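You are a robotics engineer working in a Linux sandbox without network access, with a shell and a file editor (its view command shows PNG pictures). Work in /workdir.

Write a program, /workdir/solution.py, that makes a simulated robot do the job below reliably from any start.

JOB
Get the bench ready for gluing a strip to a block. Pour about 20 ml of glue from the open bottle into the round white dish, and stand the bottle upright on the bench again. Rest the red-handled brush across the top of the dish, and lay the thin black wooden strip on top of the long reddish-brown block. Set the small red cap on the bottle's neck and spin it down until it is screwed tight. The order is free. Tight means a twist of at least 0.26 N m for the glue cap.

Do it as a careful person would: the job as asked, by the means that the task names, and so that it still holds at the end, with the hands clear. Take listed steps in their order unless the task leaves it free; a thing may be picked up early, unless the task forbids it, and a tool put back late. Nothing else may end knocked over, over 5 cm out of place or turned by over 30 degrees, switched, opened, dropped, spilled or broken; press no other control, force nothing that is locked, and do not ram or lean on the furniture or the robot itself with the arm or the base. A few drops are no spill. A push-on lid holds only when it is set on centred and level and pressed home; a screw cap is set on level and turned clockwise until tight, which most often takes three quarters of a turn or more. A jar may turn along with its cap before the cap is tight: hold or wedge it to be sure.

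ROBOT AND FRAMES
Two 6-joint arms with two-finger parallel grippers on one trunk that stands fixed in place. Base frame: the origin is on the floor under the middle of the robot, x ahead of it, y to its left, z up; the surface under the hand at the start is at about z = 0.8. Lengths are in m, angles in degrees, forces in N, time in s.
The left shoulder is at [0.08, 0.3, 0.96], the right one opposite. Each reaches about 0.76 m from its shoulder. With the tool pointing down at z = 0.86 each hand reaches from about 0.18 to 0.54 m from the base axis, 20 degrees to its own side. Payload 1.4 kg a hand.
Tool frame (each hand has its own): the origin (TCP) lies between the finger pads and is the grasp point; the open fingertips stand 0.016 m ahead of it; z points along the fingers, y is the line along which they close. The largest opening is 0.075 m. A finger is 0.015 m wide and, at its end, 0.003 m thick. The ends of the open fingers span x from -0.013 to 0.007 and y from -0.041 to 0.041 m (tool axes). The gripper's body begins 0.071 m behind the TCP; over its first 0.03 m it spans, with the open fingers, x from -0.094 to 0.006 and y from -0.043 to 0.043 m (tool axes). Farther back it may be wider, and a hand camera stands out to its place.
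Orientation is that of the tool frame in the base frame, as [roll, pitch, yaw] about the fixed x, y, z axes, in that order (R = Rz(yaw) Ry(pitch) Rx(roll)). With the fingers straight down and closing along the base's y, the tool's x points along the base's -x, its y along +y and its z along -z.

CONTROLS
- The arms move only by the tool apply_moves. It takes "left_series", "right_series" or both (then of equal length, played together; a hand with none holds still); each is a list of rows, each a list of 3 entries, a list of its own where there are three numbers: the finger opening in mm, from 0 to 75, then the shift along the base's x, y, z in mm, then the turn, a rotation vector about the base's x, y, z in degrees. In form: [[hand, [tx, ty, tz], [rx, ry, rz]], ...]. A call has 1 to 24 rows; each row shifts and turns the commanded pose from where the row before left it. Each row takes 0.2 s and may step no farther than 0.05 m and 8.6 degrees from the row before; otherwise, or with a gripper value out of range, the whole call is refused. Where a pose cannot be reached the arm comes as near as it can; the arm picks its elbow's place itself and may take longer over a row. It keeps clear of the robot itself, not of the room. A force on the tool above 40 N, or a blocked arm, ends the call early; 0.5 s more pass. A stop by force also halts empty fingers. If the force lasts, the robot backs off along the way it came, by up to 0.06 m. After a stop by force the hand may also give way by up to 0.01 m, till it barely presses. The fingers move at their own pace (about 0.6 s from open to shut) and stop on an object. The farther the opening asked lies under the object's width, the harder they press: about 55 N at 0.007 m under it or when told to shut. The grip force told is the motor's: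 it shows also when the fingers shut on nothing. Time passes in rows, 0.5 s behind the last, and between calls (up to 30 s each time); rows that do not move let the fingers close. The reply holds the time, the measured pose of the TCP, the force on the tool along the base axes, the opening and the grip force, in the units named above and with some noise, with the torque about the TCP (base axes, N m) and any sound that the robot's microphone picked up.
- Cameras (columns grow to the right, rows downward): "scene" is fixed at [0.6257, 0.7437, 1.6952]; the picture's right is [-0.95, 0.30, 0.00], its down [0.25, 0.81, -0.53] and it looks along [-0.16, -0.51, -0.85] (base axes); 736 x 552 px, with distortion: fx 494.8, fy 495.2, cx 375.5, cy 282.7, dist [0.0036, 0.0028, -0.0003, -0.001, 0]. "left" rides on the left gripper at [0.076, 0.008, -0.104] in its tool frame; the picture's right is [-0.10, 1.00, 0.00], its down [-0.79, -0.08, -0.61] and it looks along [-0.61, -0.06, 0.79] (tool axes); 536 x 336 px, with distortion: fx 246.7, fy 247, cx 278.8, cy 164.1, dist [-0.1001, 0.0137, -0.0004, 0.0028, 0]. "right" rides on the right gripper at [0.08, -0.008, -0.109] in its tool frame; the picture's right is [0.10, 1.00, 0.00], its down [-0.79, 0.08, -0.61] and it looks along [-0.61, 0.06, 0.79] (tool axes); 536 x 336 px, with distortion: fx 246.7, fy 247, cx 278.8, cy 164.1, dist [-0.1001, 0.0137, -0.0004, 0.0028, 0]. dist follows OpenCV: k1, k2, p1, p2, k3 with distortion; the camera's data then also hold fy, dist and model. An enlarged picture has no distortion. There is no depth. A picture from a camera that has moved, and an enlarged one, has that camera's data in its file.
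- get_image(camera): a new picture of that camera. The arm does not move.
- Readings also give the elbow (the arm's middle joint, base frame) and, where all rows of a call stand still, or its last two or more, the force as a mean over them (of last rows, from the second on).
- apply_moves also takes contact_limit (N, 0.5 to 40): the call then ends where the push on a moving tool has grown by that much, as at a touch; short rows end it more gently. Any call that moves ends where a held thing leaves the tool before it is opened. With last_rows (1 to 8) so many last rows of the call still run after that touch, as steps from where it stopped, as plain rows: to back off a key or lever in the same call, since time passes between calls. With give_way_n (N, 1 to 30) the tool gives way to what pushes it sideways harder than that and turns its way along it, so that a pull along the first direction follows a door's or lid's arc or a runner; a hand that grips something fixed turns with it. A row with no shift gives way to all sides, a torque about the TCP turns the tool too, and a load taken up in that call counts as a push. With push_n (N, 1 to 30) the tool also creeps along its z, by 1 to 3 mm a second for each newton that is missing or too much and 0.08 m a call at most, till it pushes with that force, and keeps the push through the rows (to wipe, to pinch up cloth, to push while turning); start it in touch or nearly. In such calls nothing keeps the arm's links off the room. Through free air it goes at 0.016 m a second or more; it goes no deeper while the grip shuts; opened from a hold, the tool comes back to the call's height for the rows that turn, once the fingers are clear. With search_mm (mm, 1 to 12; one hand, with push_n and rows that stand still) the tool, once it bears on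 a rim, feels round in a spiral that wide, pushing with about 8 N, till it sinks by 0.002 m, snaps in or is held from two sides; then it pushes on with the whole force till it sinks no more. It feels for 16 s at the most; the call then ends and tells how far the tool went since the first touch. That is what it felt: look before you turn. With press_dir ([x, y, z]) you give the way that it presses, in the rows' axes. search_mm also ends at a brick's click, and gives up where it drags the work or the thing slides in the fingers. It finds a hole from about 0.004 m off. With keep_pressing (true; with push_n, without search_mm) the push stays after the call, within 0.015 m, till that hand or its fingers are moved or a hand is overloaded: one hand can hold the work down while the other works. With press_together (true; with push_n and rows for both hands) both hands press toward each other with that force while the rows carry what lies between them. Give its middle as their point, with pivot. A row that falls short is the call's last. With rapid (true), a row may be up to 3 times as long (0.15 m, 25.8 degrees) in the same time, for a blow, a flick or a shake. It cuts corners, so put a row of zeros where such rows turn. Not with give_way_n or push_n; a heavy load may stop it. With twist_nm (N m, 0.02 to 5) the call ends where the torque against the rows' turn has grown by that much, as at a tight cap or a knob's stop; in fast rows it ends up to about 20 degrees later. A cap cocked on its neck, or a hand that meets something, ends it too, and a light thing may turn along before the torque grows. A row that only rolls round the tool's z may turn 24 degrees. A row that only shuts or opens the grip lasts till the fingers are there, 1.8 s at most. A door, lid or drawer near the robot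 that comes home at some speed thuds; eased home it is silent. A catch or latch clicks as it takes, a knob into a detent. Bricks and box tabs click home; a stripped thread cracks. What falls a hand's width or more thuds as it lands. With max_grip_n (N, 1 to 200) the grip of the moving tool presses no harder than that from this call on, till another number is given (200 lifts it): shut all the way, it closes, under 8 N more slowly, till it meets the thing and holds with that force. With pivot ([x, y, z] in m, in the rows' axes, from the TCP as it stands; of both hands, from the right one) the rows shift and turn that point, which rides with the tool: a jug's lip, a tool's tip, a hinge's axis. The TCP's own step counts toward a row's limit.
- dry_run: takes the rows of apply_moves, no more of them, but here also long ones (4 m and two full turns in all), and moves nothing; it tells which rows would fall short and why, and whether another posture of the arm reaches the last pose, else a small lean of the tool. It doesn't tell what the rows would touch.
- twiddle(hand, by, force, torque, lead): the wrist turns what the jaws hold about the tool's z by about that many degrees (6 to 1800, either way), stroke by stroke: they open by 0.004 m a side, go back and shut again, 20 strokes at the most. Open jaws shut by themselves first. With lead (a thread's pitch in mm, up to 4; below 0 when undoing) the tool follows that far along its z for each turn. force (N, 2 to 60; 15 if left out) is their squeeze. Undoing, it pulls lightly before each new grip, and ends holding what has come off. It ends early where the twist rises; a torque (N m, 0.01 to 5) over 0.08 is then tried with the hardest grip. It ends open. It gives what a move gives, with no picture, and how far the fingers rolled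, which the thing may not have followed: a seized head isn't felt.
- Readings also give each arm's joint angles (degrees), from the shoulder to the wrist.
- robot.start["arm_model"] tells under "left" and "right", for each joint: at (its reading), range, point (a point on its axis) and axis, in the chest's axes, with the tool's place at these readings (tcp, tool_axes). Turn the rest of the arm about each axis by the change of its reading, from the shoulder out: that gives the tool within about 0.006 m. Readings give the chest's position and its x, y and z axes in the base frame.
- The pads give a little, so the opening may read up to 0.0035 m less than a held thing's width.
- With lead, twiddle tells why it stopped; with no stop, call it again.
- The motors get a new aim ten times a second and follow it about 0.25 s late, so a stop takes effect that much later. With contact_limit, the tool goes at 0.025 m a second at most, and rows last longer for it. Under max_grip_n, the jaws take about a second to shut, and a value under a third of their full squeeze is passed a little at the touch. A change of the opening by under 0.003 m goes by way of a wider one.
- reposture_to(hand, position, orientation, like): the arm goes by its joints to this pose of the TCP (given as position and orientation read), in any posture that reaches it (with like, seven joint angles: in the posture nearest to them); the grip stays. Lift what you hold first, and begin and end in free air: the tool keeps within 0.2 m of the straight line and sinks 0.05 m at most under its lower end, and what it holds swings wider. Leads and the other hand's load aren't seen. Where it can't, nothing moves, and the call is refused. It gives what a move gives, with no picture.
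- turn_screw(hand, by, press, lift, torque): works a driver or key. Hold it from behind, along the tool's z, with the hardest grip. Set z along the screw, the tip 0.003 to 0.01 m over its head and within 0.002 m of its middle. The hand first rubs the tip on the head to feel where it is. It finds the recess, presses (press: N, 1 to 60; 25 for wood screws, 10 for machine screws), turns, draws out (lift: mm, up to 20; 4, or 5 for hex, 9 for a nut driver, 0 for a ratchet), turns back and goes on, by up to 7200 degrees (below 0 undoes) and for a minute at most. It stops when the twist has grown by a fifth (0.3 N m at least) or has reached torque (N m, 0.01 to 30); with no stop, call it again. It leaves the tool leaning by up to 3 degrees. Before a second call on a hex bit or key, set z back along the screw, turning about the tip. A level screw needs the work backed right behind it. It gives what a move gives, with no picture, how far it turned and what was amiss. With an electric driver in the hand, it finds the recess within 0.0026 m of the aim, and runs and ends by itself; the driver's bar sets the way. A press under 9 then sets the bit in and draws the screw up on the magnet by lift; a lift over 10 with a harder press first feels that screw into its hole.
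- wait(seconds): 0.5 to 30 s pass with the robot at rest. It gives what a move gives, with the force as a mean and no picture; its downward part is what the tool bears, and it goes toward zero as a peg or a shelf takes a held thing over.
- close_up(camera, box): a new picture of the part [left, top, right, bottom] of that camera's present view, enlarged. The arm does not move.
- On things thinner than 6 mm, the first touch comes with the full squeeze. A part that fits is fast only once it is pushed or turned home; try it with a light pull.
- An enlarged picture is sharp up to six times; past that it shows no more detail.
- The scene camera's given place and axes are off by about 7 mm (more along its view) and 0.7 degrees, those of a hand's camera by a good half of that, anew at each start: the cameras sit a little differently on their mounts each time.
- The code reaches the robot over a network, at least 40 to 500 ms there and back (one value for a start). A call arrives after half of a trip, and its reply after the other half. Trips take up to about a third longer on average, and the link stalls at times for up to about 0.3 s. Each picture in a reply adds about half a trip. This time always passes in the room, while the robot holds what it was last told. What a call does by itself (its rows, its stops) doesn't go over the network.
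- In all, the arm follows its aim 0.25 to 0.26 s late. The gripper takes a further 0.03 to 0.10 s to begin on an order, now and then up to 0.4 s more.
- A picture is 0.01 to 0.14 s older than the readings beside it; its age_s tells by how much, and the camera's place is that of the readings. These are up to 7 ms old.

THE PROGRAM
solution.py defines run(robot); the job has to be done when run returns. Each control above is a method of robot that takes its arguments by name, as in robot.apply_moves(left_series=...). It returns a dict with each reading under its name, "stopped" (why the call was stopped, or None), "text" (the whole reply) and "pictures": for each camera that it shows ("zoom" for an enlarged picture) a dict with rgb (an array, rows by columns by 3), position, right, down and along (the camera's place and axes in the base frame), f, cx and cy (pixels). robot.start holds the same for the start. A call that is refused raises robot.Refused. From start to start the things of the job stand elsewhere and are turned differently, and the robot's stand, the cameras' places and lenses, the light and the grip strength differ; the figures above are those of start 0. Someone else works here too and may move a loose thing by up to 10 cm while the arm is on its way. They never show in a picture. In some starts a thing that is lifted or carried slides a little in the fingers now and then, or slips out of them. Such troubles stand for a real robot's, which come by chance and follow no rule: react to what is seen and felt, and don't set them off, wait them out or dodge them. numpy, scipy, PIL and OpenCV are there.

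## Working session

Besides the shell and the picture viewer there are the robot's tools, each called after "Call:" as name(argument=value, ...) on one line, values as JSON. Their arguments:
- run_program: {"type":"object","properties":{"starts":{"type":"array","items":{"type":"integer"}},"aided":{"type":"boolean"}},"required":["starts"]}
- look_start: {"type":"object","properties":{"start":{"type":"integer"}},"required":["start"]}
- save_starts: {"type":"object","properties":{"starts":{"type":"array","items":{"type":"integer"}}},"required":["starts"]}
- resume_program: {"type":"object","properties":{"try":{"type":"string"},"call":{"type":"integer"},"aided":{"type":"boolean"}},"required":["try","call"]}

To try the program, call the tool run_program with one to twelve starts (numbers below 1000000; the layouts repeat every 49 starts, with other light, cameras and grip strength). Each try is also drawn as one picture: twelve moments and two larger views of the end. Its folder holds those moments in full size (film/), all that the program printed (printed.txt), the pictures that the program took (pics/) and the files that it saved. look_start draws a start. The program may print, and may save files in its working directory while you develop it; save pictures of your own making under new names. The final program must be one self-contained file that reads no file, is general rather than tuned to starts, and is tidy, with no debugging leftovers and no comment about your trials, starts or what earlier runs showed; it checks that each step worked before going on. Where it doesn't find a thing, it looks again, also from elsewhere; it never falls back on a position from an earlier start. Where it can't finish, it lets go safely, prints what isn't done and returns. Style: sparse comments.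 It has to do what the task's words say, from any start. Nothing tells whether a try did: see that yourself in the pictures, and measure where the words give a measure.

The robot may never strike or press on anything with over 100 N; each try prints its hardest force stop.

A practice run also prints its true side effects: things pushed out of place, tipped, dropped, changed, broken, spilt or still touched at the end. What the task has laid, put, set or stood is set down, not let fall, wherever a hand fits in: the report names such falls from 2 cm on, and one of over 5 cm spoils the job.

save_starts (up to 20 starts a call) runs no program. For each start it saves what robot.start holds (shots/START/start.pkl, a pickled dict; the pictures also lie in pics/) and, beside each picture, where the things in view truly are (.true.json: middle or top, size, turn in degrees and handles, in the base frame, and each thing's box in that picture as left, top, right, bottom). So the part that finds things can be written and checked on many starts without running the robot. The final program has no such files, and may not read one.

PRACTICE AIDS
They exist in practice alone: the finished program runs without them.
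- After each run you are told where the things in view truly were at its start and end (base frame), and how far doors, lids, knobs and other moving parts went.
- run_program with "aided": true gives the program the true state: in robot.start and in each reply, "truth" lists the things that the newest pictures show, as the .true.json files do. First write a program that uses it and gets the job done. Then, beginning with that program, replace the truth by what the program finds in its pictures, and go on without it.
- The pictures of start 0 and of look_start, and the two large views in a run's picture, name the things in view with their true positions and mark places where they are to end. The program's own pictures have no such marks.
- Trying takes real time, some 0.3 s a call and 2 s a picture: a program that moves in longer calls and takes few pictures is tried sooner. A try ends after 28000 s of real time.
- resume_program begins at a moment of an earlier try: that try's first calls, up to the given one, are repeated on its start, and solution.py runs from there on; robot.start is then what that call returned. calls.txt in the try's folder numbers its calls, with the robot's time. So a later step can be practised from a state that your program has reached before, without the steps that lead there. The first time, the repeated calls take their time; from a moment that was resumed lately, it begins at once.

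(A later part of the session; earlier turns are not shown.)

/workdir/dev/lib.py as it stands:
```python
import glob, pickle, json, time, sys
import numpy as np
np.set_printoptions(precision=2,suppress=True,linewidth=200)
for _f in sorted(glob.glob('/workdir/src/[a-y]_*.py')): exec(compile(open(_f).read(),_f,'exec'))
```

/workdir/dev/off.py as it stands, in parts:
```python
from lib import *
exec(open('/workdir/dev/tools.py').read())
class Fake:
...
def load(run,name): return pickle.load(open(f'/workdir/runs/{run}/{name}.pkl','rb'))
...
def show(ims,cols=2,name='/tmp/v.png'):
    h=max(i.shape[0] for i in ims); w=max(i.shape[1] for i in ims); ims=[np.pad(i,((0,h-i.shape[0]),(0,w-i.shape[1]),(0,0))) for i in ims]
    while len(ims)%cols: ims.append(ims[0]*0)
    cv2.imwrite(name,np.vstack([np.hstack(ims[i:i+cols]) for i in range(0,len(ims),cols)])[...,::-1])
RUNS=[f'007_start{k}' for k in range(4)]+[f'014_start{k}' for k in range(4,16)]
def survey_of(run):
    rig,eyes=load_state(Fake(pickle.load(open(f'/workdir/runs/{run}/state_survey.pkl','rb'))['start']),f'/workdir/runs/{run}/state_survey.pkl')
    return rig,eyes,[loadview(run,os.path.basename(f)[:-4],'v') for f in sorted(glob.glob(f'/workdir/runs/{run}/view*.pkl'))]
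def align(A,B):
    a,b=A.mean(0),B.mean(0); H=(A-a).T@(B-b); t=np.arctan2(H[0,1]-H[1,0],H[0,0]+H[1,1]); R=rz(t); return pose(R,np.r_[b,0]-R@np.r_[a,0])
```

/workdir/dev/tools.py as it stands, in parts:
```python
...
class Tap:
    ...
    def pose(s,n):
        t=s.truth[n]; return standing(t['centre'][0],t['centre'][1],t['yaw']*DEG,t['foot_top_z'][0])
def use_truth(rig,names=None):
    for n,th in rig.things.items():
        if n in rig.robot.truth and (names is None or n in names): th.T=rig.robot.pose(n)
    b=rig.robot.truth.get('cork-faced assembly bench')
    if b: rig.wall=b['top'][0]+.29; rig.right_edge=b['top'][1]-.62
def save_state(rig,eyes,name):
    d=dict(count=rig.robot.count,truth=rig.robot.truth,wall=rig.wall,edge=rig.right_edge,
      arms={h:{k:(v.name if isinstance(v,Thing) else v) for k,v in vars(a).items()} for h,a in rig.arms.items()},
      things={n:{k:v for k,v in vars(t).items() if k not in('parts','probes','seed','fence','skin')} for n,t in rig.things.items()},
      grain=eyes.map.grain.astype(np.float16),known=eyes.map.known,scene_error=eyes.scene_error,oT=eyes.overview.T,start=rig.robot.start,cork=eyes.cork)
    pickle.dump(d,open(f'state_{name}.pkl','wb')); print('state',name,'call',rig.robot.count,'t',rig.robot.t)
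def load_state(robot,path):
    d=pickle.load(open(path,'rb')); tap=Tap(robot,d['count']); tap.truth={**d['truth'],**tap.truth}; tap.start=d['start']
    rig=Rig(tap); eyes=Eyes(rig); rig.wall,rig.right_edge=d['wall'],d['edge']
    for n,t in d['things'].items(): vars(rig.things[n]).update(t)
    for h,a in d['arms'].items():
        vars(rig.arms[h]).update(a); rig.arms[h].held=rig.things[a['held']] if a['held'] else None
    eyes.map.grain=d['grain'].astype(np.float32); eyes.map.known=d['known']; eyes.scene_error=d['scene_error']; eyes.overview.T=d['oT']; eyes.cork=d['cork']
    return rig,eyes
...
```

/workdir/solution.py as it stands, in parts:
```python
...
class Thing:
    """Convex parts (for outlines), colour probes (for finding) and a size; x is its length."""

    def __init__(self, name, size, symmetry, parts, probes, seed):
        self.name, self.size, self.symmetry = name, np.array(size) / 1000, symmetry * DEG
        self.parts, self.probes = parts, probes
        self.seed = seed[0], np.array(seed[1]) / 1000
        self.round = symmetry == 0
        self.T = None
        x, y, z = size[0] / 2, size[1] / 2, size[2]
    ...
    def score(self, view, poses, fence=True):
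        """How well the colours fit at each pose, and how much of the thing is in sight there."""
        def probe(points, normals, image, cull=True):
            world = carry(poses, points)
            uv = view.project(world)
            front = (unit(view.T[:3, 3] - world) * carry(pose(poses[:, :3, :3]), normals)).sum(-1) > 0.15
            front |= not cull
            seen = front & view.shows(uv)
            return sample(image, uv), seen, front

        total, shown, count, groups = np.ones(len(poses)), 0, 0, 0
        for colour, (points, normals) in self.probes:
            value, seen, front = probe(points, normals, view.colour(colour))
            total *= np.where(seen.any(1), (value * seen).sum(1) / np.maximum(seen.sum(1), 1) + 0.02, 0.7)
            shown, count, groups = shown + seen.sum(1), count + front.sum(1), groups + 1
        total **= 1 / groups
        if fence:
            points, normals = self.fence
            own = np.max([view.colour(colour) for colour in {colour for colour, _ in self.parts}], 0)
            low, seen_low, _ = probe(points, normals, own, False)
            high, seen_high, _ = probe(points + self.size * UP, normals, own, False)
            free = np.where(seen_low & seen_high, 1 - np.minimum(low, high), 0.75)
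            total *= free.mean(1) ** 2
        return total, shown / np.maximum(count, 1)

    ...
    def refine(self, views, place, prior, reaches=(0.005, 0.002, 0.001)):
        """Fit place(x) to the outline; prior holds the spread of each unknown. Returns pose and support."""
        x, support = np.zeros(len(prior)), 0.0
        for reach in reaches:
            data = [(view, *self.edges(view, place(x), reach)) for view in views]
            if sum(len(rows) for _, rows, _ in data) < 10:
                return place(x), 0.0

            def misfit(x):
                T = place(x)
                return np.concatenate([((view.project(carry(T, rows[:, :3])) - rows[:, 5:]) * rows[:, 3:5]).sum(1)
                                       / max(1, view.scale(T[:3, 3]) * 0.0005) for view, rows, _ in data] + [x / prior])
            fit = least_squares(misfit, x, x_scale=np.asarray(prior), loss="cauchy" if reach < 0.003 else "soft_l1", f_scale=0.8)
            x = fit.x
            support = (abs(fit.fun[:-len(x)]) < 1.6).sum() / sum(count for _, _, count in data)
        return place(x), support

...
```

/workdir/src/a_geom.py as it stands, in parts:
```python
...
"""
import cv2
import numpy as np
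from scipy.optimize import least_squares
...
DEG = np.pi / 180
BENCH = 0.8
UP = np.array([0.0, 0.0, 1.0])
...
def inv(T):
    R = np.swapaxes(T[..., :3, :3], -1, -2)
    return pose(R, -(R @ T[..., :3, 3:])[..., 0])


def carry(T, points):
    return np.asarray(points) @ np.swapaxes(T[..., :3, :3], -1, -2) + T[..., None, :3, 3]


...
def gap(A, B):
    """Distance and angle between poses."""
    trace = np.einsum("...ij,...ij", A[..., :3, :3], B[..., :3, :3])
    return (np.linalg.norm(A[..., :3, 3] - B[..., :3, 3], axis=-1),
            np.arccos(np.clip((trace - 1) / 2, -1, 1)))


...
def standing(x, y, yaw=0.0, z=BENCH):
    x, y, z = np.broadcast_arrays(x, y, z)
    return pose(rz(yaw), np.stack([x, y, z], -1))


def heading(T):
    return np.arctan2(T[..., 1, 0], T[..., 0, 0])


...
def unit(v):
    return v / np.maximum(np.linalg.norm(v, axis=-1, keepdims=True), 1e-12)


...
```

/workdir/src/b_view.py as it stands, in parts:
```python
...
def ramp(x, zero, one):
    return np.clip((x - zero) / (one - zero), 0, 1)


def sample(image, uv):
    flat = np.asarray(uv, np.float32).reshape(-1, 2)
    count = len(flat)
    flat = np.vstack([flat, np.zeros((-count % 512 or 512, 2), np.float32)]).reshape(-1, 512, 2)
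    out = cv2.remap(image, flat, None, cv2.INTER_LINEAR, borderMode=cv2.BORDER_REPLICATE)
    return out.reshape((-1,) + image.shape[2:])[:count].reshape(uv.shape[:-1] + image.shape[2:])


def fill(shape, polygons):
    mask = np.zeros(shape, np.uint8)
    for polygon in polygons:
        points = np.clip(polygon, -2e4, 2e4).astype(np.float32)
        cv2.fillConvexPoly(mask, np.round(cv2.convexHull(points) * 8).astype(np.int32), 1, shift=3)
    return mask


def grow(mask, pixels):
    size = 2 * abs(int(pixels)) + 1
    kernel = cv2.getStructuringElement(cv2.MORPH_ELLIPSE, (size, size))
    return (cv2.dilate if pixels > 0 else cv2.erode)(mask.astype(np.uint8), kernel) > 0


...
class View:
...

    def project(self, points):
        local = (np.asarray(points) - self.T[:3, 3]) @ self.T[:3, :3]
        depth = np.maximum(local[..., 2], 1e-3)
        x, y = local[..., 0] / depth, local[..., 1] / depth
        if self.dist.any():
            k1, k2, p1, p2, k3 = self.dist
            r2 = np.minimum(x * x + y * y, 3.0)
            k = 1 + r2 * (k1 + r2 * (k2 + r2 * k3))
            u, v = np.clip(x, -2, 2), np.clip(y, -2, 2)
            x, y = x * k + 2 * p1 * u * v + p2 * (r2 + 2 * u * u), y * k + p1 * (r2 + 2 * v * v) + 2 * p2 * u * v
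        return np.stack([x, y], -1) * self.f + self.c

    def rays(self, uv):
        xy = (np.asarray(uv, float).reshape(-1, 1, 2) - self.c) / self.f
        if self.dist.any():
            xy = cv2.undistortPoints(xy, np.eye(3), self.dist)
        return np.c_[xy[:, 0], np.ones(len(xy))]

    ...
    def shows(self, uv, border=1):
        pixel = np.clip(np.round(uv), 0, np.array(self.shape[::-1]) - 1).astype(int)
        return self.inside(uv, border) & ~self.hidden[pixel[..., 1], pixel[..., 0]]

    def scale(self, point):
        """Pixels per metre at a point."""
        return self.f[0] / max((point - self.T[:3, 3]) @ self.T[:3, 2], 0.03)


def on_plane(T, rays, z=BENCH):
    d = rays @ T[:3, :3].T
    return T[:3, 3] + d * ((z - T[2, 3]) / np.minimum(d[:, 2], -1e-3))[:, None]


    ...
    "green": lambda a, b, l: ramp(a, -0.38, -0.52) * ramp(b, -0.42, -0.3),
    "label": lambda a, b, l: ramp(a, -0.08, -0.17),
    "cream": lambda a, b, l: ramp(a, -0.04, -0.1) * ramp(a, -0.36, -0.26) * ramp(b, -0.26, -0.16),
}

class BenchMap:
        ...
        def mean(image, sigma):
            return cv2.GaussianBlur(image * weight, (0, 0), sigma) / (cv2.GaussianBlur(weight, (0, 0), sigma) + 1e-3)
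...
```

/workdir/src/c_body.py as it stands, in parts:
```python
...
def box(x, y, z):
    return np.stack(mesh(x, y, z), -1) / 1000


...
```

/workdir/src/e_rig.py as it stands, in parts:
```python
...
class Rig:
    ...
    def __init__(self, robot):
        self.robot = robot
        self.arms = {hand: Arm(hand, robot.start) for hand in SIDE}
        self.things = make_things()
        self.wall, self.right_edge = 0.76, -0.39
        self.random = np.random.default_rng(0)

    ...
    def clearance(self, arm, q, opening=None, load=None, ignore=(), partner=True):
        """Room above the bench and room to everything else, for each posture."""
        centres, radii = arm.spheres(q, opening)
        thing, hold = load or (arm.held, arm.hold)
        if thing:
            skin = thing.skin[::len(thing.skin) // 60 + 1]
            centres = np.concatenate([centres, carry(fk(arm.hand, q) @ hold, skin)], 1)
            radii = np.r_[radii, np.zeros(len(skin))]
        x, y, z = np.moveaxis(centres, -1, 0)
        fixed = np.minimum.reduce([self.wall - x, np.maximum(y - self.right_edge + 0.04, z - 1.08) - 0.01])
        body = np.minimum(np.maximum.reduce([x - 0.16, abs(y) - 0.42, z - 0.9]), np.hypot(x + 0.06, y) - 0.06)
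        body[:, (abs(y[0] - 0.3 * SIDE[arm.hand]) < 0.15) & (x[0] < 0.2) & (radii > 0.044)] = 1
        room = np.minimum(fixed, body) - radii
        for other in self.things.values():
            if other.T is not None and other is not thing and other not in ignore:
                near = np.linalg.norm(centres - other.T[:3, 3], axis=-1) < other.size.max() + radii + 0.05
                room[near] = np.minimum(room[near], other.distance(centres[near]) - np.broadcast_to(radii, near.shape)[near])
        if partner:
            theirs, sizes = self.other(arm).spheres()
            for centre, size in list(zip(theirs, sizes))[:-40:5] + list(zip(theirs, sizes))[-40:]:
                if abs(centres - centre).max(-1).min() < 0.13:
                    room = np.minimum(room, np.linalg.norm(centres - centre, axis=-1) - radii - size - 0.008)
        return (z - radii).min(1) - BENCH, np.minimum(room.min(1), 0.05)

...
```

View /tmp/v.png

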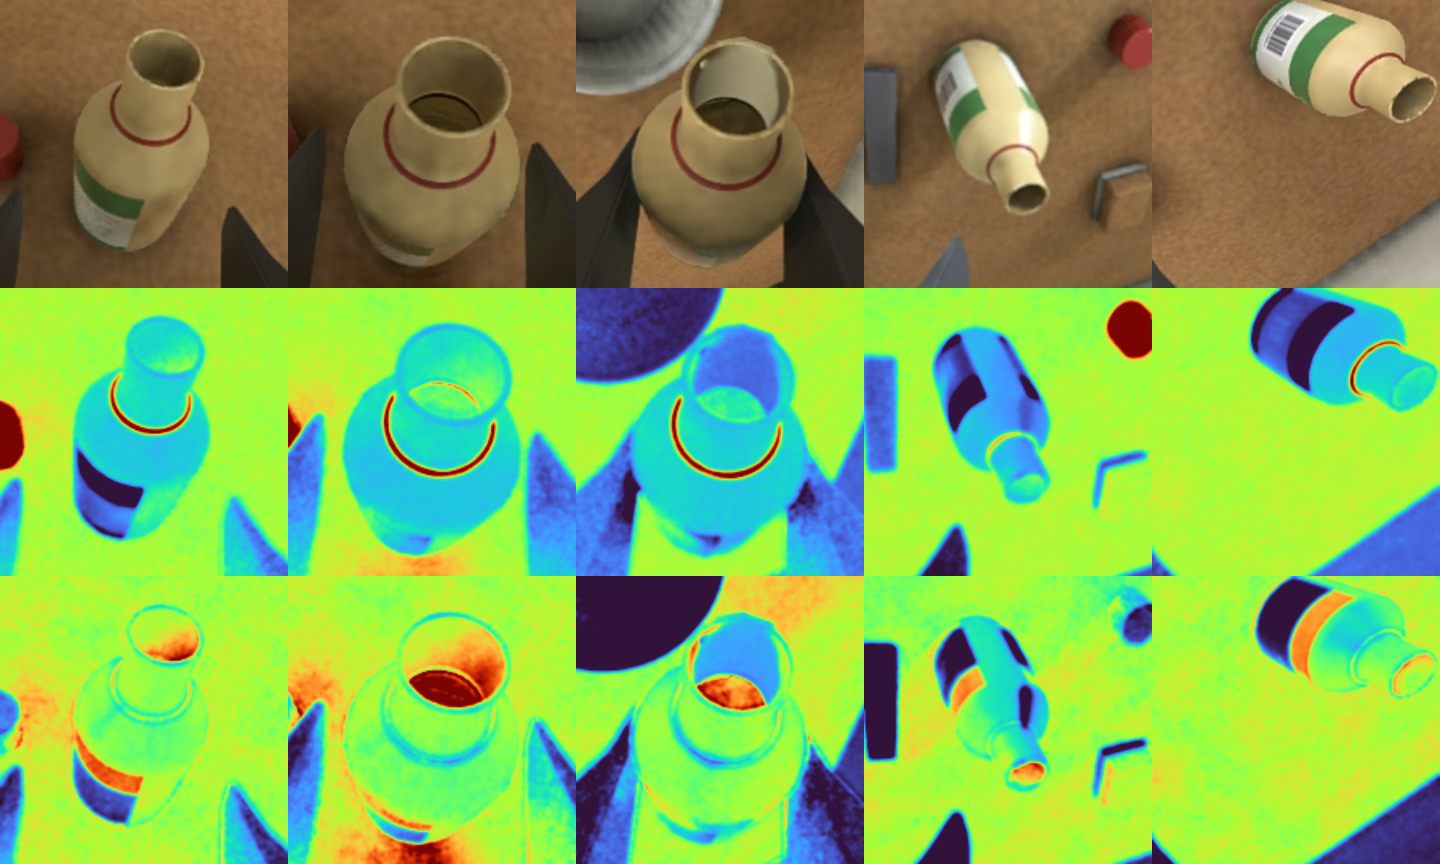

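```bash
cd /workdir; python - <<'E'
import re
s=open('src/b_view.py').read()
s=s.replace('''    "label": lambda a, b, l: ramp(a, -0.08, -0.17),
    "cream": lambda a, b, l: ramp(a, -0.04, -0.1) * ramp(a, -0.36, -0.26) * ramp(b, -0.26, -0.16),
''','''    "label": lambda a, b, l: ramp(a, -0.035, -0.095),
    "cream": lambda a, b, l: ramp(a, -0.04, -0.1) * ramp(a, -0.36, -0.26) * ramp(b, -0.26, -0.16),
''')
s=s.replace('''    def project(self, points):''','''    def contrast(self):
        """The picture with its differences in hue from the cork raised above those in light."""
        if "contrast" not in self.maps:
            cork = unit(np.exp([self.cork[0], 0, -self.cork[1]]))
            self.maps["contrast"] = (self.rgb @ (4 * np.eye(3) - 3 * np.outer(cork, cork))).astype(np.float32)
        return self.maps["contrast"]

    def without(self, mask):
        view = copy.copy(self)
        view.hidden = self.hidden | mask
        return view

    def project(self, points):''')
open('src/b_view.py','w').write(s)
s=open('src/a_geom.py').read()
s=s.replace('import cv2\n','import copy\n\nimport cv2\n',1)
open('src/a_geom.py','w').write(s)
E
cat > src/d_things.py <<'E'
# ---------------------------------------------------------------- the things

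def lathe(*rings, count=28):
    angle = np.arange(count) * 2 * np.pi / count
    return np.vstack([np.c_[r * np.cos(angle), r * np.sin(angle), np.full(count, z)] for r, z in rings]) / 1000


def slab(outline, z):
    return np.array([[x, side * y, h] for x, y in outline for side in (1, -1) for h in z]) / 1000


def facing_up(x, y, z):
    points = box(x, y, [z])
    return points, np.tile(UP, (len(points), 1))


def facing_out(*rings, rise=0.0):
    points = lathe(*rings, count=14)
    return points, unit(unit(points * [1, 1, 0]) + rise * UP)


def sides(x, y, z):
    along, across = np.linspace(-0.8, 0.8, 5) * x, np.linspace(-0.8, 0.8, 5) * y
    return (np.vstack([box(along, [-y], [z]), box(along, [y], [z]), box([-x], across, [z]), box([x], across, [z])]),
            np.repeat([[0, -1.0, 0], [0, 1, 0], [-1, 0, 0], [1, 0, 0]], 5, 0))


def outward(view, T, points, tangents):
    """Pixels of points on a closed curve and its outward normals in the picture."""
    uv = view.project(carry(T, points))
    along = unit(view.project(carry(T, points + 1e-3 * tangents)) - uv)
    normal = np.c_[along[:, 1], -along[:, 0]]
    return uv, normal * np.sign((normal * (uv - uv.mean(0))).sum(1))[:, None]


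def summit(merit, height, steps):
    """Per row, the middle of the peak of height around the best merit, and that merit."""
    best = np.clip(np.argmax(merit, 1), 3, merit.shape[1] - 4)
    row, around = np.arange(len(best)), best[:, None] + np.arange(-3, 4)
    top = height[row[:, None], around]
    weight = np.maximum(top - 0.6 * top.max(1, keepdims=True), 0) + 1e-6
    return (weight * steps[around]).sum(1) / weight.sum(1), merit[row, best]


class Thing:
    """Convex parts (for outlines), colour probes (for finding) and a size; x is its length."""

    def __init__(self, name, size, symmetry, parts, probes, seed, ring=None):
        self.name, self.size, self.symmetry = name, np.array(size) / 1000, symmetry * DEG
        self.parts, self.probes, self.ring = parts, probes, ring
        self.seed = seed[0], np.array(seed[1]) / 1000
        self.round = symmetry == 0
        self.T = None
        x, y, z = size[0] / 2, size[1] / 2, size[2]
        self.fence = facing_out((x + 5, 0)) if self.round else sides(x + 5, y + 5, 0)
        self.skin = np.vstack([part for _, part in parts]) if self.round else box(
            np.linspace(-x, x, int(x / 7) + 1), [-y, y], [0, z])

    @property
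    def place(self):
        return self.T[:3, 3]

    def distance(self, points, T=None):
        local = carry(inv(self.T if T is None else T), points)
        height = abs(local[..., 2] - self.size[2] / 2) - self.size[2] / 2
        if self.round:
            radius = self.size[0] / 2
            if self.name == "bottle":
                radius = np.interp(local[..., 2], [0.07, 0.091], [radius, 0.0145])
            out = [np.hypot(local[..., 0], local[..., 1]) - radius, height]
        else:
            out = [abs(local[..., 0]) - self.size[0] / 2, abs(local[..., 1]) - self.size[1] / 2, height]
        return np.linalg.norm(np.maximum(out, 0), axis=0) + np.minimum(np.max(out, 0), 0)

    def silhouette(self, view, T=None):
        T = self.T if T is None else T
        if ((carry(T, self.skin) - view.T[:3, 3]) @ view.T[:3, 2]).min() < 0.02:
            return np.zeros(view.shape, bool)
        return fill(view.shape, [view.project(carry(T, part)) for _, part in self.parts]) > 0

    def score(self, view, poses, fence=True):
        """How well the colours fit at each pose, and how much of the thing is in sight there."""
        def probe(points, normals, image, cull=True):
            world = carry(poses, points)
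            uv = view.project(world)
            front = (unit(view.T[:3, 3] - world) * carry(pose(poses[:, :3, :3]), normals)).sum(-1) > 0.15
            front |= not cull
            return sample(image, uv), front & view.shows(uv), front

        total, shown, count = np.ones(len(poses)), 0, 0
        for colour, (points, normals) in self.probes:
            value, seen, front = probe(points, normals, view.colour(colour))
            total *= np.where(seen.any(1), (value * seen).sum(1) / np.maximum(seen.sum(1), 1) + 0.02, 0.7)
            shown, count = shown + seen.sum(1), count + front.sum(1)
        total **= 1 / len(self.probes)
        if fence:
            points, normals = self.fence
            own = np.max([view.colour(colour) for colour in {colour for colour, _ in self.parts}], 0)
            low, seen_low, _ = probe(points, normals, own, False)
            high, seen_high, _ = probe(points + self.size * UP, normals, own, False)
            free = np.where(seen_low & seen_high, 1 - np.minimum(low, high), 0.75)
            total *= free.mean(1) ** 2
        return total, shown / np.maximum(count, 1)

    def edges(self, view, T, reach):
        """Rows of model point, image normal and the edge seen near it; and how many were sought."""
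        span = (reach * view.scale(carry(T, self.size * UP / 2)[0]) + 5.5) // 1
        steps = np.arange(-span, span + 0.1, 0.5)
        bias = np.exp(-0.5 * (steps[6:-6] / span) ** 2)
        outlines = [view.project(carry(T, part)).astype(np.float32) for _, part in self.parts]
        hulls = [cv2.convexHull(uv, returnPoints=False)[:, 0] for uv in outlines]
        rows, count = [np.zeros((0, 7))], 0
        for k, ((colour, part), hull) in enumerate(zip(self.parts, hulls)):
            a, b = part[hull], part[np.roll(hull, -1)]
            length = np.linalg.norm(outlines[k][np.roll(hull, -1)] - outlines[k][hull], axis=1)
            at = np.r_[0, np.cumsum(length)]
            where = np.linspace(0, at[-1], int(np.clip(at[-1] / 3, 24, 110)), endpoint=False) + 0.01
            i = np.clip(np.searchsorted(at, where) - 1, 0, len(a) - 1)
            points = a[i] + ((where - at[i]) / np.maximum(length[i], 1e-6))[:, None] * (b[i] - a[i])
            uv, normal = outward(view, T, points, unit(b[i] - a[i]))
            keep = view.shows(uv, 3) & view.shows(uv + 3 * normal) & view.shows(uv - 3 * normal)
            for j, other in enumerate(hulls):
                if j != k:
                    keep &= [cv2.pointPolygonTest(outlines[j][other], p, True) < -2 for p in (uv + 2.5 * normal).tolist()]
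            if keep.any():
                line = uv[keep, None] + steps[:, None] * normal[keep, None]
                seen, own = sample(view.contrast(), line), sample(view.colour(colour), line)
                slope = np.linalg.norm(seen[:, 8:-4] - seen[:, 4:-8], axis=-1)
                found, merit = summit(slope * (own[:, :-12] + 0.05) * (1.1 - own[:, 12:]) * bias * view.shows(line[:, 6:-6]),
                                      slope, steps[6:-6])
                rows.append(np.c_[points[keep], normal[keep], uv[keep] + found[:, None] * normal[keep]][merit > 7])
                count += keep.sum()
        if self.ring and view.scale(carry(T, self.size * UP)[0]) > 1100:
            points = lathe(self.ring, count=72)
            uv, normal = outward(view, T, points, unit(np.cross(UP, points)))
            keep = view.shows(uv, 3) & (unit(points[:, :2]) @ unit(carry(inv(T), view.T[:3, 3])[0, :2]) > -0.1)
            if keep.any():
                red = sample(view.tone[..., 0], uv[keep, None] + steps[:, None] * normal[keep, None])
                red = red[:, 6:-6] - red.min(1, keepdims=True)
                found, merit = summit(red * bias, red, steps[6:-6])
                rows.append(np.c_[points[keep], normal[keep], uv[keep] + found[:, None] * normal[keep]][merit > 0.15])
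                count += keep.sum()
        return np.vstack(rows), count

    def refine(self, views, place, prior, reaches=(0.005, 0.002, 0.001)):
        """Fit place(x) to the outline; prior holds the spread of each unknown. Returns pose and support."""
        x, support = np.zeros(len(prior)), 0.0
        for reach in reaches:
            data = [(view, *self.edges(view, place(x), reach)) for view in views]
            if sum(len(rows) for _, rows, _ in data) < 10:
                return place(x), 0.0

            def misfit(x):
                T = place(x)
                return np.concatenate([((view.project(carry(T, rows[:, :3])) - rows[:, 5:]) * rows[:, 3:5]).sum(1)
                                       / max(1, view.scale(T[:3, 3]) * 0.0005) for view, rows, _ in data] + [x / prior])
            fit = least_squares(misfit, x, x_scale=np.asarray(prior), loss="cauchy" if reach < 0.003 else "soft_l1",
                                f_scale=0.8, xtol=1e-3, ftol=1e-4)
            x = fit.x
            support = (abs(fit.fun[:-len(x)]) < 1.6).sum() / sum(count for _, _, count in data)
        return place(x), support

    def fit_flat(self, views, start, reaches=(0.007, 0.004, 0.002, 0.001)):
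        return self.refine(views, lambda x: start @ standing(x[0], x[1], x[2], 0),
                           [0.02, 0.02, 1e-3 if self.round else 0.3], reaches)

    def find(self, view, low, high, z=BENCH):
        """The best pose lying flat at height z between two corners, with its merit; None if unseen."""
        colour, seed = self.seed
        v, u = np.nonzero((view.colour(colour) > 0.5) & ~view.hidden)
        if len(u) < 12:
            return None
        thin = np.random.default_rng(0).permutation(len(u))[:20000]
        spots = on_plane(view.T, view.rays(np.c_[u, v][thin]), z + seed[2])[:, :2]
        spots = spots[(spots > low + seed[0]).all(1) & (spots < high - seed[0]).all(1)]
        if not len(spots):
            return None
        cell = 0.004 if self.size[1] < 0.04 else 0.006
        if self.name == "felt":
            spots = (spots[::len(spots) // 1500 + 1, None] + box([-35, -18, 0, 18, 35], [-35, -18, 0, 18, 35], [0])[:, :2]).reshape(-1, 2)
        spots = np.unique(np.round(spots / cell), axis=0)[:, None] * cell
        yaw = np.arange(0, max(self.symmetry - 1e-6, 1e-6), 9 * DEG)
        centres = spots[::len(spots) * len(yaw) // 30000 + 1] - seed[0] * np.c_[np.cos(yaw), np.sin(yaw)]
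        poses = standing(centres[..., 0], centres[..., 1], yaw, z).reshape(-1, 4, 4)
        if len(poses) > 3000:
            rough = view.project(carry(poses, self.probes[0][1][0][::2]))
            poses = poses[np.argsort(-sample(view.colour(self.probes[0][0]), rough).mean(1))[:6000]]
        score, shown = self.score(view, poses)
        score *= ramp(shown, 0.2, 0.7)
        best = None
        for _ in range(3):
            k = np.argmax(score)
            if score[k] < 0.25 or best and score[k] < 0.6 * best[1]:
                break
            score[np.linalg.norm(poses[:, :2, 3] - poses[k, :2, 3], axis=1) < 0.025] = 0
            T, support = self.fit_flat([view], poses[k])
            fit, sight = self.score(view, T[None])
            merit = np.sqrt(fit[0] * support) * ramp(sight[0], 0.2, 0.7)
            if best is None or merit > best[1]:
                best = T, merit
        return best if best and best[1] > 0.5 else None


def make_things():
    """The things, tall and large ones first."""
    bulb = [(-82.5, 3), (-80, 8), (-75, 12.5), (-66, 15), (-56, 14), (-38, 10)]
    things = [
        Thing("bottle", (53, 53, 114), 0,
              [("label", lathe((25.5, 1), (26.5, 4), (26.5, 70), (24.5, 75), (14, 88))), ("label", lathe((11.5, 88), (11.5, 114)))],
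              [("cream", facing_out((23, 77), (18, 83), rise=0.8)), ("label", facing_out((26.5, 15), (26.5, 35), (26.5, 58))),
               ("cream", facing_out((11.5, 97), (11.5, 108)))], ("cream", (0, 0, 80)), ring=(14.3, 88)),
        Thing("dish", (69, 69, 35), 0, [("grey", lathe((31, 0.5), (33, 4), (34.5, 28), (34.5, 33), (33, 35)))],
              [("grey", (lathe((31.5, 35), (18, 35), count=14), np.tile(UP, (28, 1)))), ("grey", facing_out((33, 8), (33.5, 22)))],
              ("grey", (0, 0, 35))),
        Thing("block", (195, 60, 18), 180, [("maroon", box([-97.5, 97.5], [-30, 30], [0, 18]))],
              [("maroon", facing_up(np.linspace(-90, 90, 7), [-23, 0, 23], 18))], ("maroon", (0, 0, 18))),
        Thing("brush", (165, 30, 16), 360,
              [("red", slab(bulb, [4, 12])), ("red", slab([(-40, 10), (-8, 10.5)], [4, 12])),
               ("grey", slab([(-8, 13), (28, 13)], [2, 14])), ("black", slab([(28, 13), (82.5, 14)], [2, 13]))],
              [("red", facing_up([-76, -58, -48, -38, -28, -16], [-5, 0, 5], 12)), ("grey", facing_up([0, 10, 20], [-7, 0, 7], 14)),
               ("black", facing_up([38, 55, 72], [-7, 0, 7], 13))], ("red", (-45, 0, 12))),
        Thing("cap", (29, 29, 24), 0, [("red", lathe((14.5, 0), (14.5, 22.5), (13.5, 24)))],
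              [("red", (lathe((11, 24), (5, 24), count=8), np.tile(UP, (16, 1)))), ("red", facing_out((14.5, 4), (14.5, 14)))],
              ("red", (0, 0, 20))),
        Thing("strip", (89, 20, 7), 180, [("dark", box([-44.5, 44.5], [-10, 10], [0, 7]))],
              [("dark", facing_up(np.linspace(-40, 40, 7), [-6, 0, 6], 7))], ("dark", (0, 0, 7))),
        Thing("felt", (70, 50, 30), 180, [("grey", box([-35, 35], [-25, 25], [0, 8]))],
              [("grey", sides(35, 25, 4)), ("cork", facing_up([-22, 0, 22], [-14, 14], 30))], ("grey", (0, 0, 4))),
    ]
    return {thing.name: thing for thing in things}


E
cat >> src/f_eyes.py <<'E'

    def outline_bench(self, views):
        """The corners of the stretch of cork that the views show."""
        x, y = np.arange(0.1, 1.05, 0.005), np.arange(-0.85, 0.95, 0.005)
        points = np.stack([*np.meshgrid(x, y, indexing="ij"), np.full((len(x), len(y)), BENCH)], -1)
        cork, seen = np.zeros(points.shape[:2]), np.zeros(points.shape[:2])
        for view in views:
            uv, away = view.project(points), unit(points - view.T[:3, 3])
            weight = view.shows(uv) * (away @ view.T[:3, 2] > 0.5) * away[..., 2] ** 2
            cork, seen = cork + weight * sample(view.colour("cork"), uv), seen + weight
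        vote = np.where(seen > 0.05, np.where(cork > 0.5 * seen, 1.0, -1.0), 0)
        spans = [np.s_[40:120], np.s_[110:250]]
        for axis in (0, 1, 0, 1):
            total = np.r_[0, np.cumsum(np.moveaxis(vote, axis, 0)[:, spans[1 - axis]].sum(1) - 0.5)]
            gain = np.triu(total[None] - total[:, None])
            spans[axis] = slice(*np.unravel_index(np.argmax(gain), gain.shape))
        self.rig.low = np.array([x[spans[0].start], y[spans[1].start]])
        self.rig.high = np.array([x[spans[0].stop - 1], y[spans[1].stop - 1]])

    def screened(self, view, thing, spare=()):
        """The view without the things that could cover this one or be mistaken for it."""
        covers = [np.zeros(view.shape, bool)]
        for other in self.rig.things.values():
            if other is thing:
                break
            if other.T is not None and other not in spare:
                covers.append(other.silhouette(view))
        return view.without(grow(np.any(covers, 0), 2))

    def seek(self, thing, views, within=None, support=None):
        """Find a thing lying on the bench or on a support; fits it to the views that agree."""
        low, high = self.rig.low + 0.005, self.rig.high - 0.005
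        if within and thing.T is not None:
            low, high = np.maximum(low, thing.place[:2] - within), np.minimum(high, thing.place[:2] + within)
        z = BENCH + (support.size[2] if support else 0)
        views = [self.screened(view, thing, [support]) for view in views]
        hits = [(view, *hit) for view in views if (hit := thing.find(view, low, high, z))]
        if not hits:
            return False
        groups = [[hit for hit in hits if gap(hit[1], T)[0] < 0.012] for _, T, _ in hits]
        group = max(groups, key=lambda group: sum((merit - 0.4) ** 2 for _, _, merit in group))
        start = max(group, key=lambda hit: hit[2])[1]
        thing.T = thing.fit_flat([view for view, _, _ in group], start, (0.003, 0.001))[0] if len(group) > 1 else start
        self.hits = hits
        return True
E
sed -i 's/        self.wall, self.right_edge = 0.76, -0.39/        self.low, self.high = np.array([0.2, -0.39]), np.array([0.76, 0.6])/; s/self.wall - x, np.maximum(y - self.right_edge + 0.04/self.high[0] - x, np.maximum(y - self.low[1] + 0.04/' src/e_rig.py
python - <<'E'
s=open('/workdir/dev/tools.py').read()
s=s.replace("if b: rig.wall=b['top'][0]+.29; rig.right_edge=b['top'][1]-.62","if b: rig.low=np.array(b['top'][:2])-[.29,.62]; rig.high=np.array(b['top'][:2])+[.29,.62]")
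s=s.replace("wall=rig.wall,edge=rig.right_edge,","low=rig.low,high=rig.high,")
s=s.replace("rig.wall,rig.right_edge=d['wall'],d['edge']","rig.low,rig.high=(d['low'],d['high']) if 'low' in d else (np.array([d['wall']-.58,d['edge']]),np.array([d['wall'],d['edge']+1.24]))")
s=s.replace("not in('parts','probes','seed','fence','skin')","not in('parts','probes','seed','fence','skin','ring','size')")
open('/workdir/dev/tools.py','w').write(s)
E
cat > dev/det2.py <<'E'
from off import *
out={}
for run in (sys.argv[1:] or RUNS):
    rig,eyes,views=survey_of(run); tap=rig.robot; t0=time.process_time()
    lo,hi=rig.low,rig.high; eyes.outline_bench(views); print(run,'edges',(rig.low-lo)*1000,(rig.high-hi)*1000)
    for t in rig.things.values(): t.T=None
    H={}
    for n,t in rig.things.items(): H[n]=eyes.hits if eyes.seek(t,views) else []
    ok=[n for n in H if H[n] and n in tap.truth and gap(rig.things[n].T,tap.pose(n))[0]<.04]
    A=align(np.array([tap.pose(n)[:2,3] for n in ok]),np.array([rig.things[n].T[:2,3] for n in ok]))
    line=f'   {time.process_time()-t0:.0f}s {heading(A)/DEG:.1f}'
    for n,t in rig.things.items():
        if not H[n]: line+=f' | {n} MISS'; continue
        T=A@tap.pose(n); e=np.array([gap(h[1],T)[0] for h in H[n]]); sh=sum(t.score(eyes.screened(v,t),t.T[None])[1][0]>.8 for v in views)
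        line+=f' | {n} {gap(t.T,T)[0]*1000:.1f}'+('' if t.round else f' {((heading(t.T)-heading(T)+t.symmetry/2)%t.symmetry-t.symmetry/2)/DEG:.0f}d')+f' {(e<.005).sum()}/{sh}'+''.join(f' !{x*1000:.0f}:{h[2]:.2f}' for x,h in zip(e,H[n]) if x>=.005)
    print(line); out[run]={n:(t.T,[[v.rgb is h[0].rgb for v in views].index(True) for h in H[n] if gap(h[1],t.T)[0]<.005]) for n,t in rig.things.items()}
if not sys.argv[1:]: pickle.dump(out,open('found.pkl','wb'))
E
cd dev; time python det2.py
```

```text
007_start0 edges [-5. -5.] [-5. -5.]
   4s -0.3 | bottle 1.3 6/3 | dish 0.6 4/4 | block 1.0 -0d 6/6 | brush 3.5 1d 4/5 | cap 0.5 6/6 | strip 0.6 -0d 8/8 !745:0.58 !694:0.59 !426:0.62 | felt 2.4 0d 4/6 !15:0.64 !15:0.64 !13:0.62
007_start1 edges [  0. -15.] [10.  5.]
   4s -0.5 | bottle 3.2 2/4 !5:0.86 !5:0.84 !6:0.85 | dish 4.3 7/5 | block 5.7 -0d 2/5 !5:0.77 !6:0.93 !6:0.95 !37:0.60 !8:0.95 | brush 1.7 0d 6/4 | cap 2.4 4/7 | strip 2.5 1d 5/5 !537:0.51 !523:0.53 !519:0.56 !459:0.63 !491:0.60 | felt 5.5 1d 2/5 !6:0.75 !6:0.75 !5:0.63 !5:0.77
007_start2 edges [  5. -10.] [  5. -20.]
   4s -1.6 | bottle 1.1 5/6 | dish 1.4 5/5 | block 2.3 0d 5/2 !8:0.59 | brush 4.1 1d 3/3 !5:0.77 | cap 1.0 7/6 | strip 1.3 1d 3/3 !533:0.53 !520:0.54 !616:0.68 !536:0.63 !568:0.59 !510:0.59 | felt 1.1 0d 5/5 !7:0.73
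007_start3 edges [-5.  0.] [ -5. -10.]
   3s -0.3 | bottle 0.4 4/4 | dish 1.1 4/3 | block 0.6 -0d 3/4 !6:0.89 !19:0.73 | brush 1.9 -1d 6/4 | cap 0.9 5/6 | strip 0.2 0d 2/5 !5:0.66 !5:0.66 !331:0.62 !456:0.55 !5:0.88 | felt 1.2 -1d 5/5
014_start4 edges [  0. -10.] [  0. -15.]
   4s -0.9 | bottle 2.8 3/1 | dish 1.4 5/4 | block 2.1 0d 6/6 | brush 4.8 -0d 4/6 !5:0.78 !5:0.89 | cap 2.1 2/3 | strip 1.4 -1d 4/3 !678:0.53 !566:0.56 !715:0.55 !551:0.59 !607:0.58 | felt 13.2 -90d 0/5 !13:0.65 !12:0.58
014_start5 edges [ 5. -5.] [  5. -10.]
   3s -0.9 | bottle 1.0 4/3 | dish 0.8 7/6 | block 1.7 0d 3/3 | brush 2.7 1d 4/3 !13:0.58 | cap 1.0 2/3 | strip 3.3 1d 2/1 !617:0.50 !621:0.54 !630:0.58 !578:0.61 !609:0.67 !601:0.54 | felt 1.3 0d 4/6
014_start6 edges [  5. -10.] [  5. -10.]
   4s -1.3 | bottle 0.7 5/5 !8:0.60 | dish 1.1 7/7 | block 4.9 1d 1/2 !7:0.86 !6:0.87 | brush 5.2 -6d 0/3 !5:0.58 | cap 1.8 3/7 | strip 591.7 -19d 1/6 !565:0.57 !672:0.60 !592:0.62 !475:0.55 !482:0.51 | felt 1.8 1d 5/4
014_start7 edges [ 10. -20.] [ 10. -30.]
   4s -2.7 | bottle 0.4 4/4 | dish 0.9 6/5 | block 0.6 0d 5/4 !62:0.63 | brush 2.0 0d 5/6 !8:0.77 | cap 0.4 5/4 | strip 0.6 1d 3/3 !6:0.52 !448:0.53 !410:0.53 !476:0.52 !390:0.61 !420:0.62 | felt 0.5 0d 3/4
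014_start8 edges [ 5. -5.] [  0. -10.]
   3s -0.0 | bottle 1.3 5/5 | dish 0.4 4/4 | block 1.7 0d 4/4 !31:0.58 !5:0.90 | brush 1.7 1d 4/3 | cap 1.5 4/6 | strip 3.5 -0d 3/3 !523:0.52 !546:0.52 !608:0.60 !504:0.62 !515:0.65 | felt MISS
014_start9 edges [10.  5.] [5. 5.]
   4s 1.0 | bottle 0.4 6/5 !6:0.74 | dish 0.9 6/5 | block 0.7 0d 4/4 | brush 2.5 0d 4/5 !7:0.75 !10:0.72 | cap 0.8 6/7 | strip 0.7 0d 3/4 !633:0.57 !660:0.59 !515:0.67 !7:0.58 | felt 1.5 0d 4/7 !14:0.64 !14:0.64 !14:0.64
014_start10 edges [-5.  5.] [-10.   0.]
   3s 0.3 | bottle 0.3 5/5 | dish 2.2 5/5 | block 1.6 1d 3/2 | brush 2.4 -0d 3/3 | cap 0.7 3/2 | strip 0.7 0d 7/9 !670:0.59 !393:0.59 !10:0.55 | felt 1.5 0d 3/3 !17:0.65
014_start11 edges [ 0. 15.] [ 0. 10.]
   3s 1.5 | bottle 1.0 3/3 | dish 0.3 5/5 | block 0.9 0d 6/6 | brush 2.8 -1d 5/3 | cap 0.6 5/5 | strip 0.4 -0d 5/5 !445:0.60 !351:0.54 !483:0.61 !400:0.52 !325:0.56 | felt 2.7 -1d 1/6 !15:0.61
014_start12 edges [-5. -5.] [0. 0.]
   4s -0.3 | bottle 1.4 8/6 | dish 1.5 4/5 !5:0.79 !5:0.78 | block 3.8 -0d 4/3 | brush 6.7 0d 1/3 !7:0.75 !6:0.77 | cap 1.4 6/6 | strip 2.0 1d 7/7 !466:0.64 !705:0.53 !550:0.64 | felt 2.5 0d 3/7 !14:0.65 !14:0.65 !14:0.65 !6:0.74
014_start13 edges [ 0. 10.] [ 0. 15.]
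   4s 2.0 | bottle 0.8 3/5 | dish 1.3 6/5 | block 0.4 -0d 6/5 | brush 3.1 0d 7/7 | cap 1.0 6/6 | strip 1.2 -1d 3/2 !527:0.66 !660:0.58 !837:0.71 !754:0.51 | felt 1.6 -0d 1/3
014_start14 edges [0. 0.] [-5.  0.]
   3s 0.6 | bottle 1.5 4/3 !5:0.74 | dish 1.6 5/5 | block 0.7 0d 2/3 !6:0.52 | brush 1.1 -1d 4/3 !7:0.51 | cap 1.2 4/5 | strip 5.7 8d 1/3 !5:0.58 !698:0.63 !681:0.56 !751:0.54 !599:0.54 !7:0.58 | felt 2.4 -0d 5/6 !16:0.58 !13:0.62
014_start15 edges [-5.  0.] [-5.  0.]
   3s 0.6 | bottle 0.5 7/6 | dish 1.1 4/4 | block 0.3 -0d 3/2 !33:0.64 | brush 2.4 -1d 4/4 !8:0.79 | cap 0.4 3/6 | strip 0.3 0d 3/3 !529:0.55 !741:0.61 !570:0.63 !524:0.57 !506:0.67 | felt 1.6 -0d 4/5
real	1m0.426s
user	1m0.430s
sys	0m0.569s
```

```bash
cd /workdir/dev; cat > t7.py <<'E'
from off import *
F=pickle.load(open('found.pkl','rb'))
for run in RUNS:
    rig,eyes,views=survey_of(run); tap=rig.robot
    ok=[n for n in ('bottle','dish','block','cap','strip','felt') if F[run][n][0] is not None and gap(F[run][n][0],tap.pose(n))[0]<.04 and len(F[run][n][1])>1]
    a=np.array([tap.pose(n)[:2,3] for n in ok])@[1,1j]; b=np.array([F[run][n][0][:2,3] for n in ok])@[1,1j]
    k=np.vdot(a-a.mean(),b-b.mean())/np.vdot(a-a.mean(),a-a.mean()); r=b-b.mean()-k*(a-a.mean())
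    print(run,f'scale {100*(abs(k)-1):+.1f}% rot {np.angle(k)/DEG:.1f} shift',np.round((b.mean()-a.mean())*1000,1),{n:np.round(x*1000,1) for n,x in zip(ok,abs(r))},rig.robot.start['chest position'],np.round(eyes.overview.T[:3,3],2))
E
python t7.py | sed 's/np.float64//g'
```

```text
007_start0 scale +0.3% rot -0.4 shift (-0.2-1.5j) {'bottle': (0.5), 'dish': (1.0), 'block': (0.4), 'cap': (1.0), 'strip': (0.6), 'felt': (1.2)} [-0.0001, -0.0002, 0.9599] [0.63 0.75 1.7 ]
007_start1 scale +2.0% rot -0.6 shift (3.1-3j) {'bottle': (1.0), 'dish': (1.4), 'block': (0.6), 'cap': (0.9), 'strip': (0.5), 'felt': (0.9)} [-0.0001, 0.0002, 0.96] [ 0.42 -0.98  1.77]
007_start2 scale +0.5% rot -1.6 shift (0.9-13.6j) {'bottle': (0.4), 'dish': (0.7), 'block': (0.6), 'cap': (0.6), 'strip': (0.3), 'felt': (0.6)} [0.0, 0.0002, 0.9601] [0.19 0.47 1.69]
007_start3 scale +0.0% rot -0.4 shift (-3.2-3.2j) {'bottle': (0.6), 'dish': (0.8), 'block': (0.4), 'cap': (0.2), 'strip': (0.3), 'felt': (0.5)} [0.0001, -0.0001, 0.9601] [ 0.63 -0.63  1.55]
014_start4 scale -1.6% rot -0.9 shift (-4.7-9.3j) {'bottle': (4.6), 'dish': (2.9), 'block': (1.1), 'cap': (4.4), 'strip': (3.0), 'felt': (9.4)} [-0.0001, -0.0, 0.96] [0.63 0.67 1.39]
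014_start5 scale +0.1% rot -1.0 shift (3.9-2.3j) {'bottle': (0.8), 'dish': (0.9), 'block': (2.0), 'cap': (1.4), 'strip': (2.8), 'felt': (0.4)} [-0.0002, -0.0001, 0.96] [ 0.73 -0.38  1.59]
014_start6 scale +0.0% rot -0.6 shift (3-4.7j) {'bottle': (0.7), 'dish': (0.6), 'cap': (0.5), 'felt': (0.7)} [0.0, 0.0001, 0.96] [ 0.72 -0.86  1.61]
014_start7 scale -0.2% rot -2.7 shift (8.6-22.1j) {'bottle': (0.3), 'dish': (0.4), 'block': (0.6), 'cap': (0.3), 'strip': (0.1), 'felt': (0.5)} [0.0002, -0.0, 0.96] [0.64 0.87 1.74]
014_start8 scale -0.2% rot 0.0 shift (2.2-2.9j) {'bottle': (1.1), 'dish': (1.1), 'block': (1.4), 'cap': (1.4), 'strip': (3.4)} [0.0, 0.0001, 0.96] [ 0.75 -0.54  1.56]
014_start9 scale -0.1% rot 0.9 shift (6.6+5.2j) {'bottle': (0.5), 'dish': (0.8), 'block': (0.3), 'cap': (0.3), 'strip': (0.0), 'felt': (0.6)} [-0.0002, -0.0, 0.96] [0.61 0.69 1.73]
014_start10 scale +0.6% rot 0.2 shift (-8.1+4.5j) {'bottle': (0.2), 'dish': (1.0), 'block': (0.8), 'cap': (0.2), 'strip': (0.6), 'felt': (0.5)} [-0.0, 0.0001, 0.9601] [ 0.64 -0.59  1.53]
014_start11 scale -0.4% rot 1.4 shift (2.3+16.1j) {'bottle': (0.5), 'dish': (0.1), 'block': (0.1), 'cap': (0.2), 'strip': (0.5)} [-0.0, 0.0002, 0.9601] [0.24 0.57 1.64]
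014_start12 scale +1.1% rot -0.2 shift (-2.1-2j) {'bottle': (0.1), 'dish': (1.1), 'block': (0.3), 'cap': (0.9), 'strip': (0.2), 'felt': (1.2)} [0.0001, 0.0001, 0.9601] [0.56 0.62 1.42]
014_start13 scale +0.3% rot 1.8 shift (1.5+14j) {'bottle': (0.3), 'dish': (0.3), 'block': (0.3), 'cap': (0.3), 'strip': (0.5)} [0.0, -0.0001, 0.96] [0.63 0.64 1.45]
014_start14 scale +0.8% rot 0.5 shift (-1.7+2.3j) {'bottle': (1.7), 'dish': (0.3), 'block': (1.5), 'cap': (1.1), 'strip': (2.4), 'felt': (0.9)} [0.0001, -0.0001, 0.96] [ 0.72 -0.6   1.43]
014_start15 scale +0.2% rot 0.5 shift (-6.7+3.3j) {'bottle': (0.2), 'dish': (1.1), 'block': (0.4), 'cap': (0.3), 'strip': (0.5), 'felt': (0.8)} [-0.0, 0.0001, 0.96] [ 0.72 -0.59  2.02]
```

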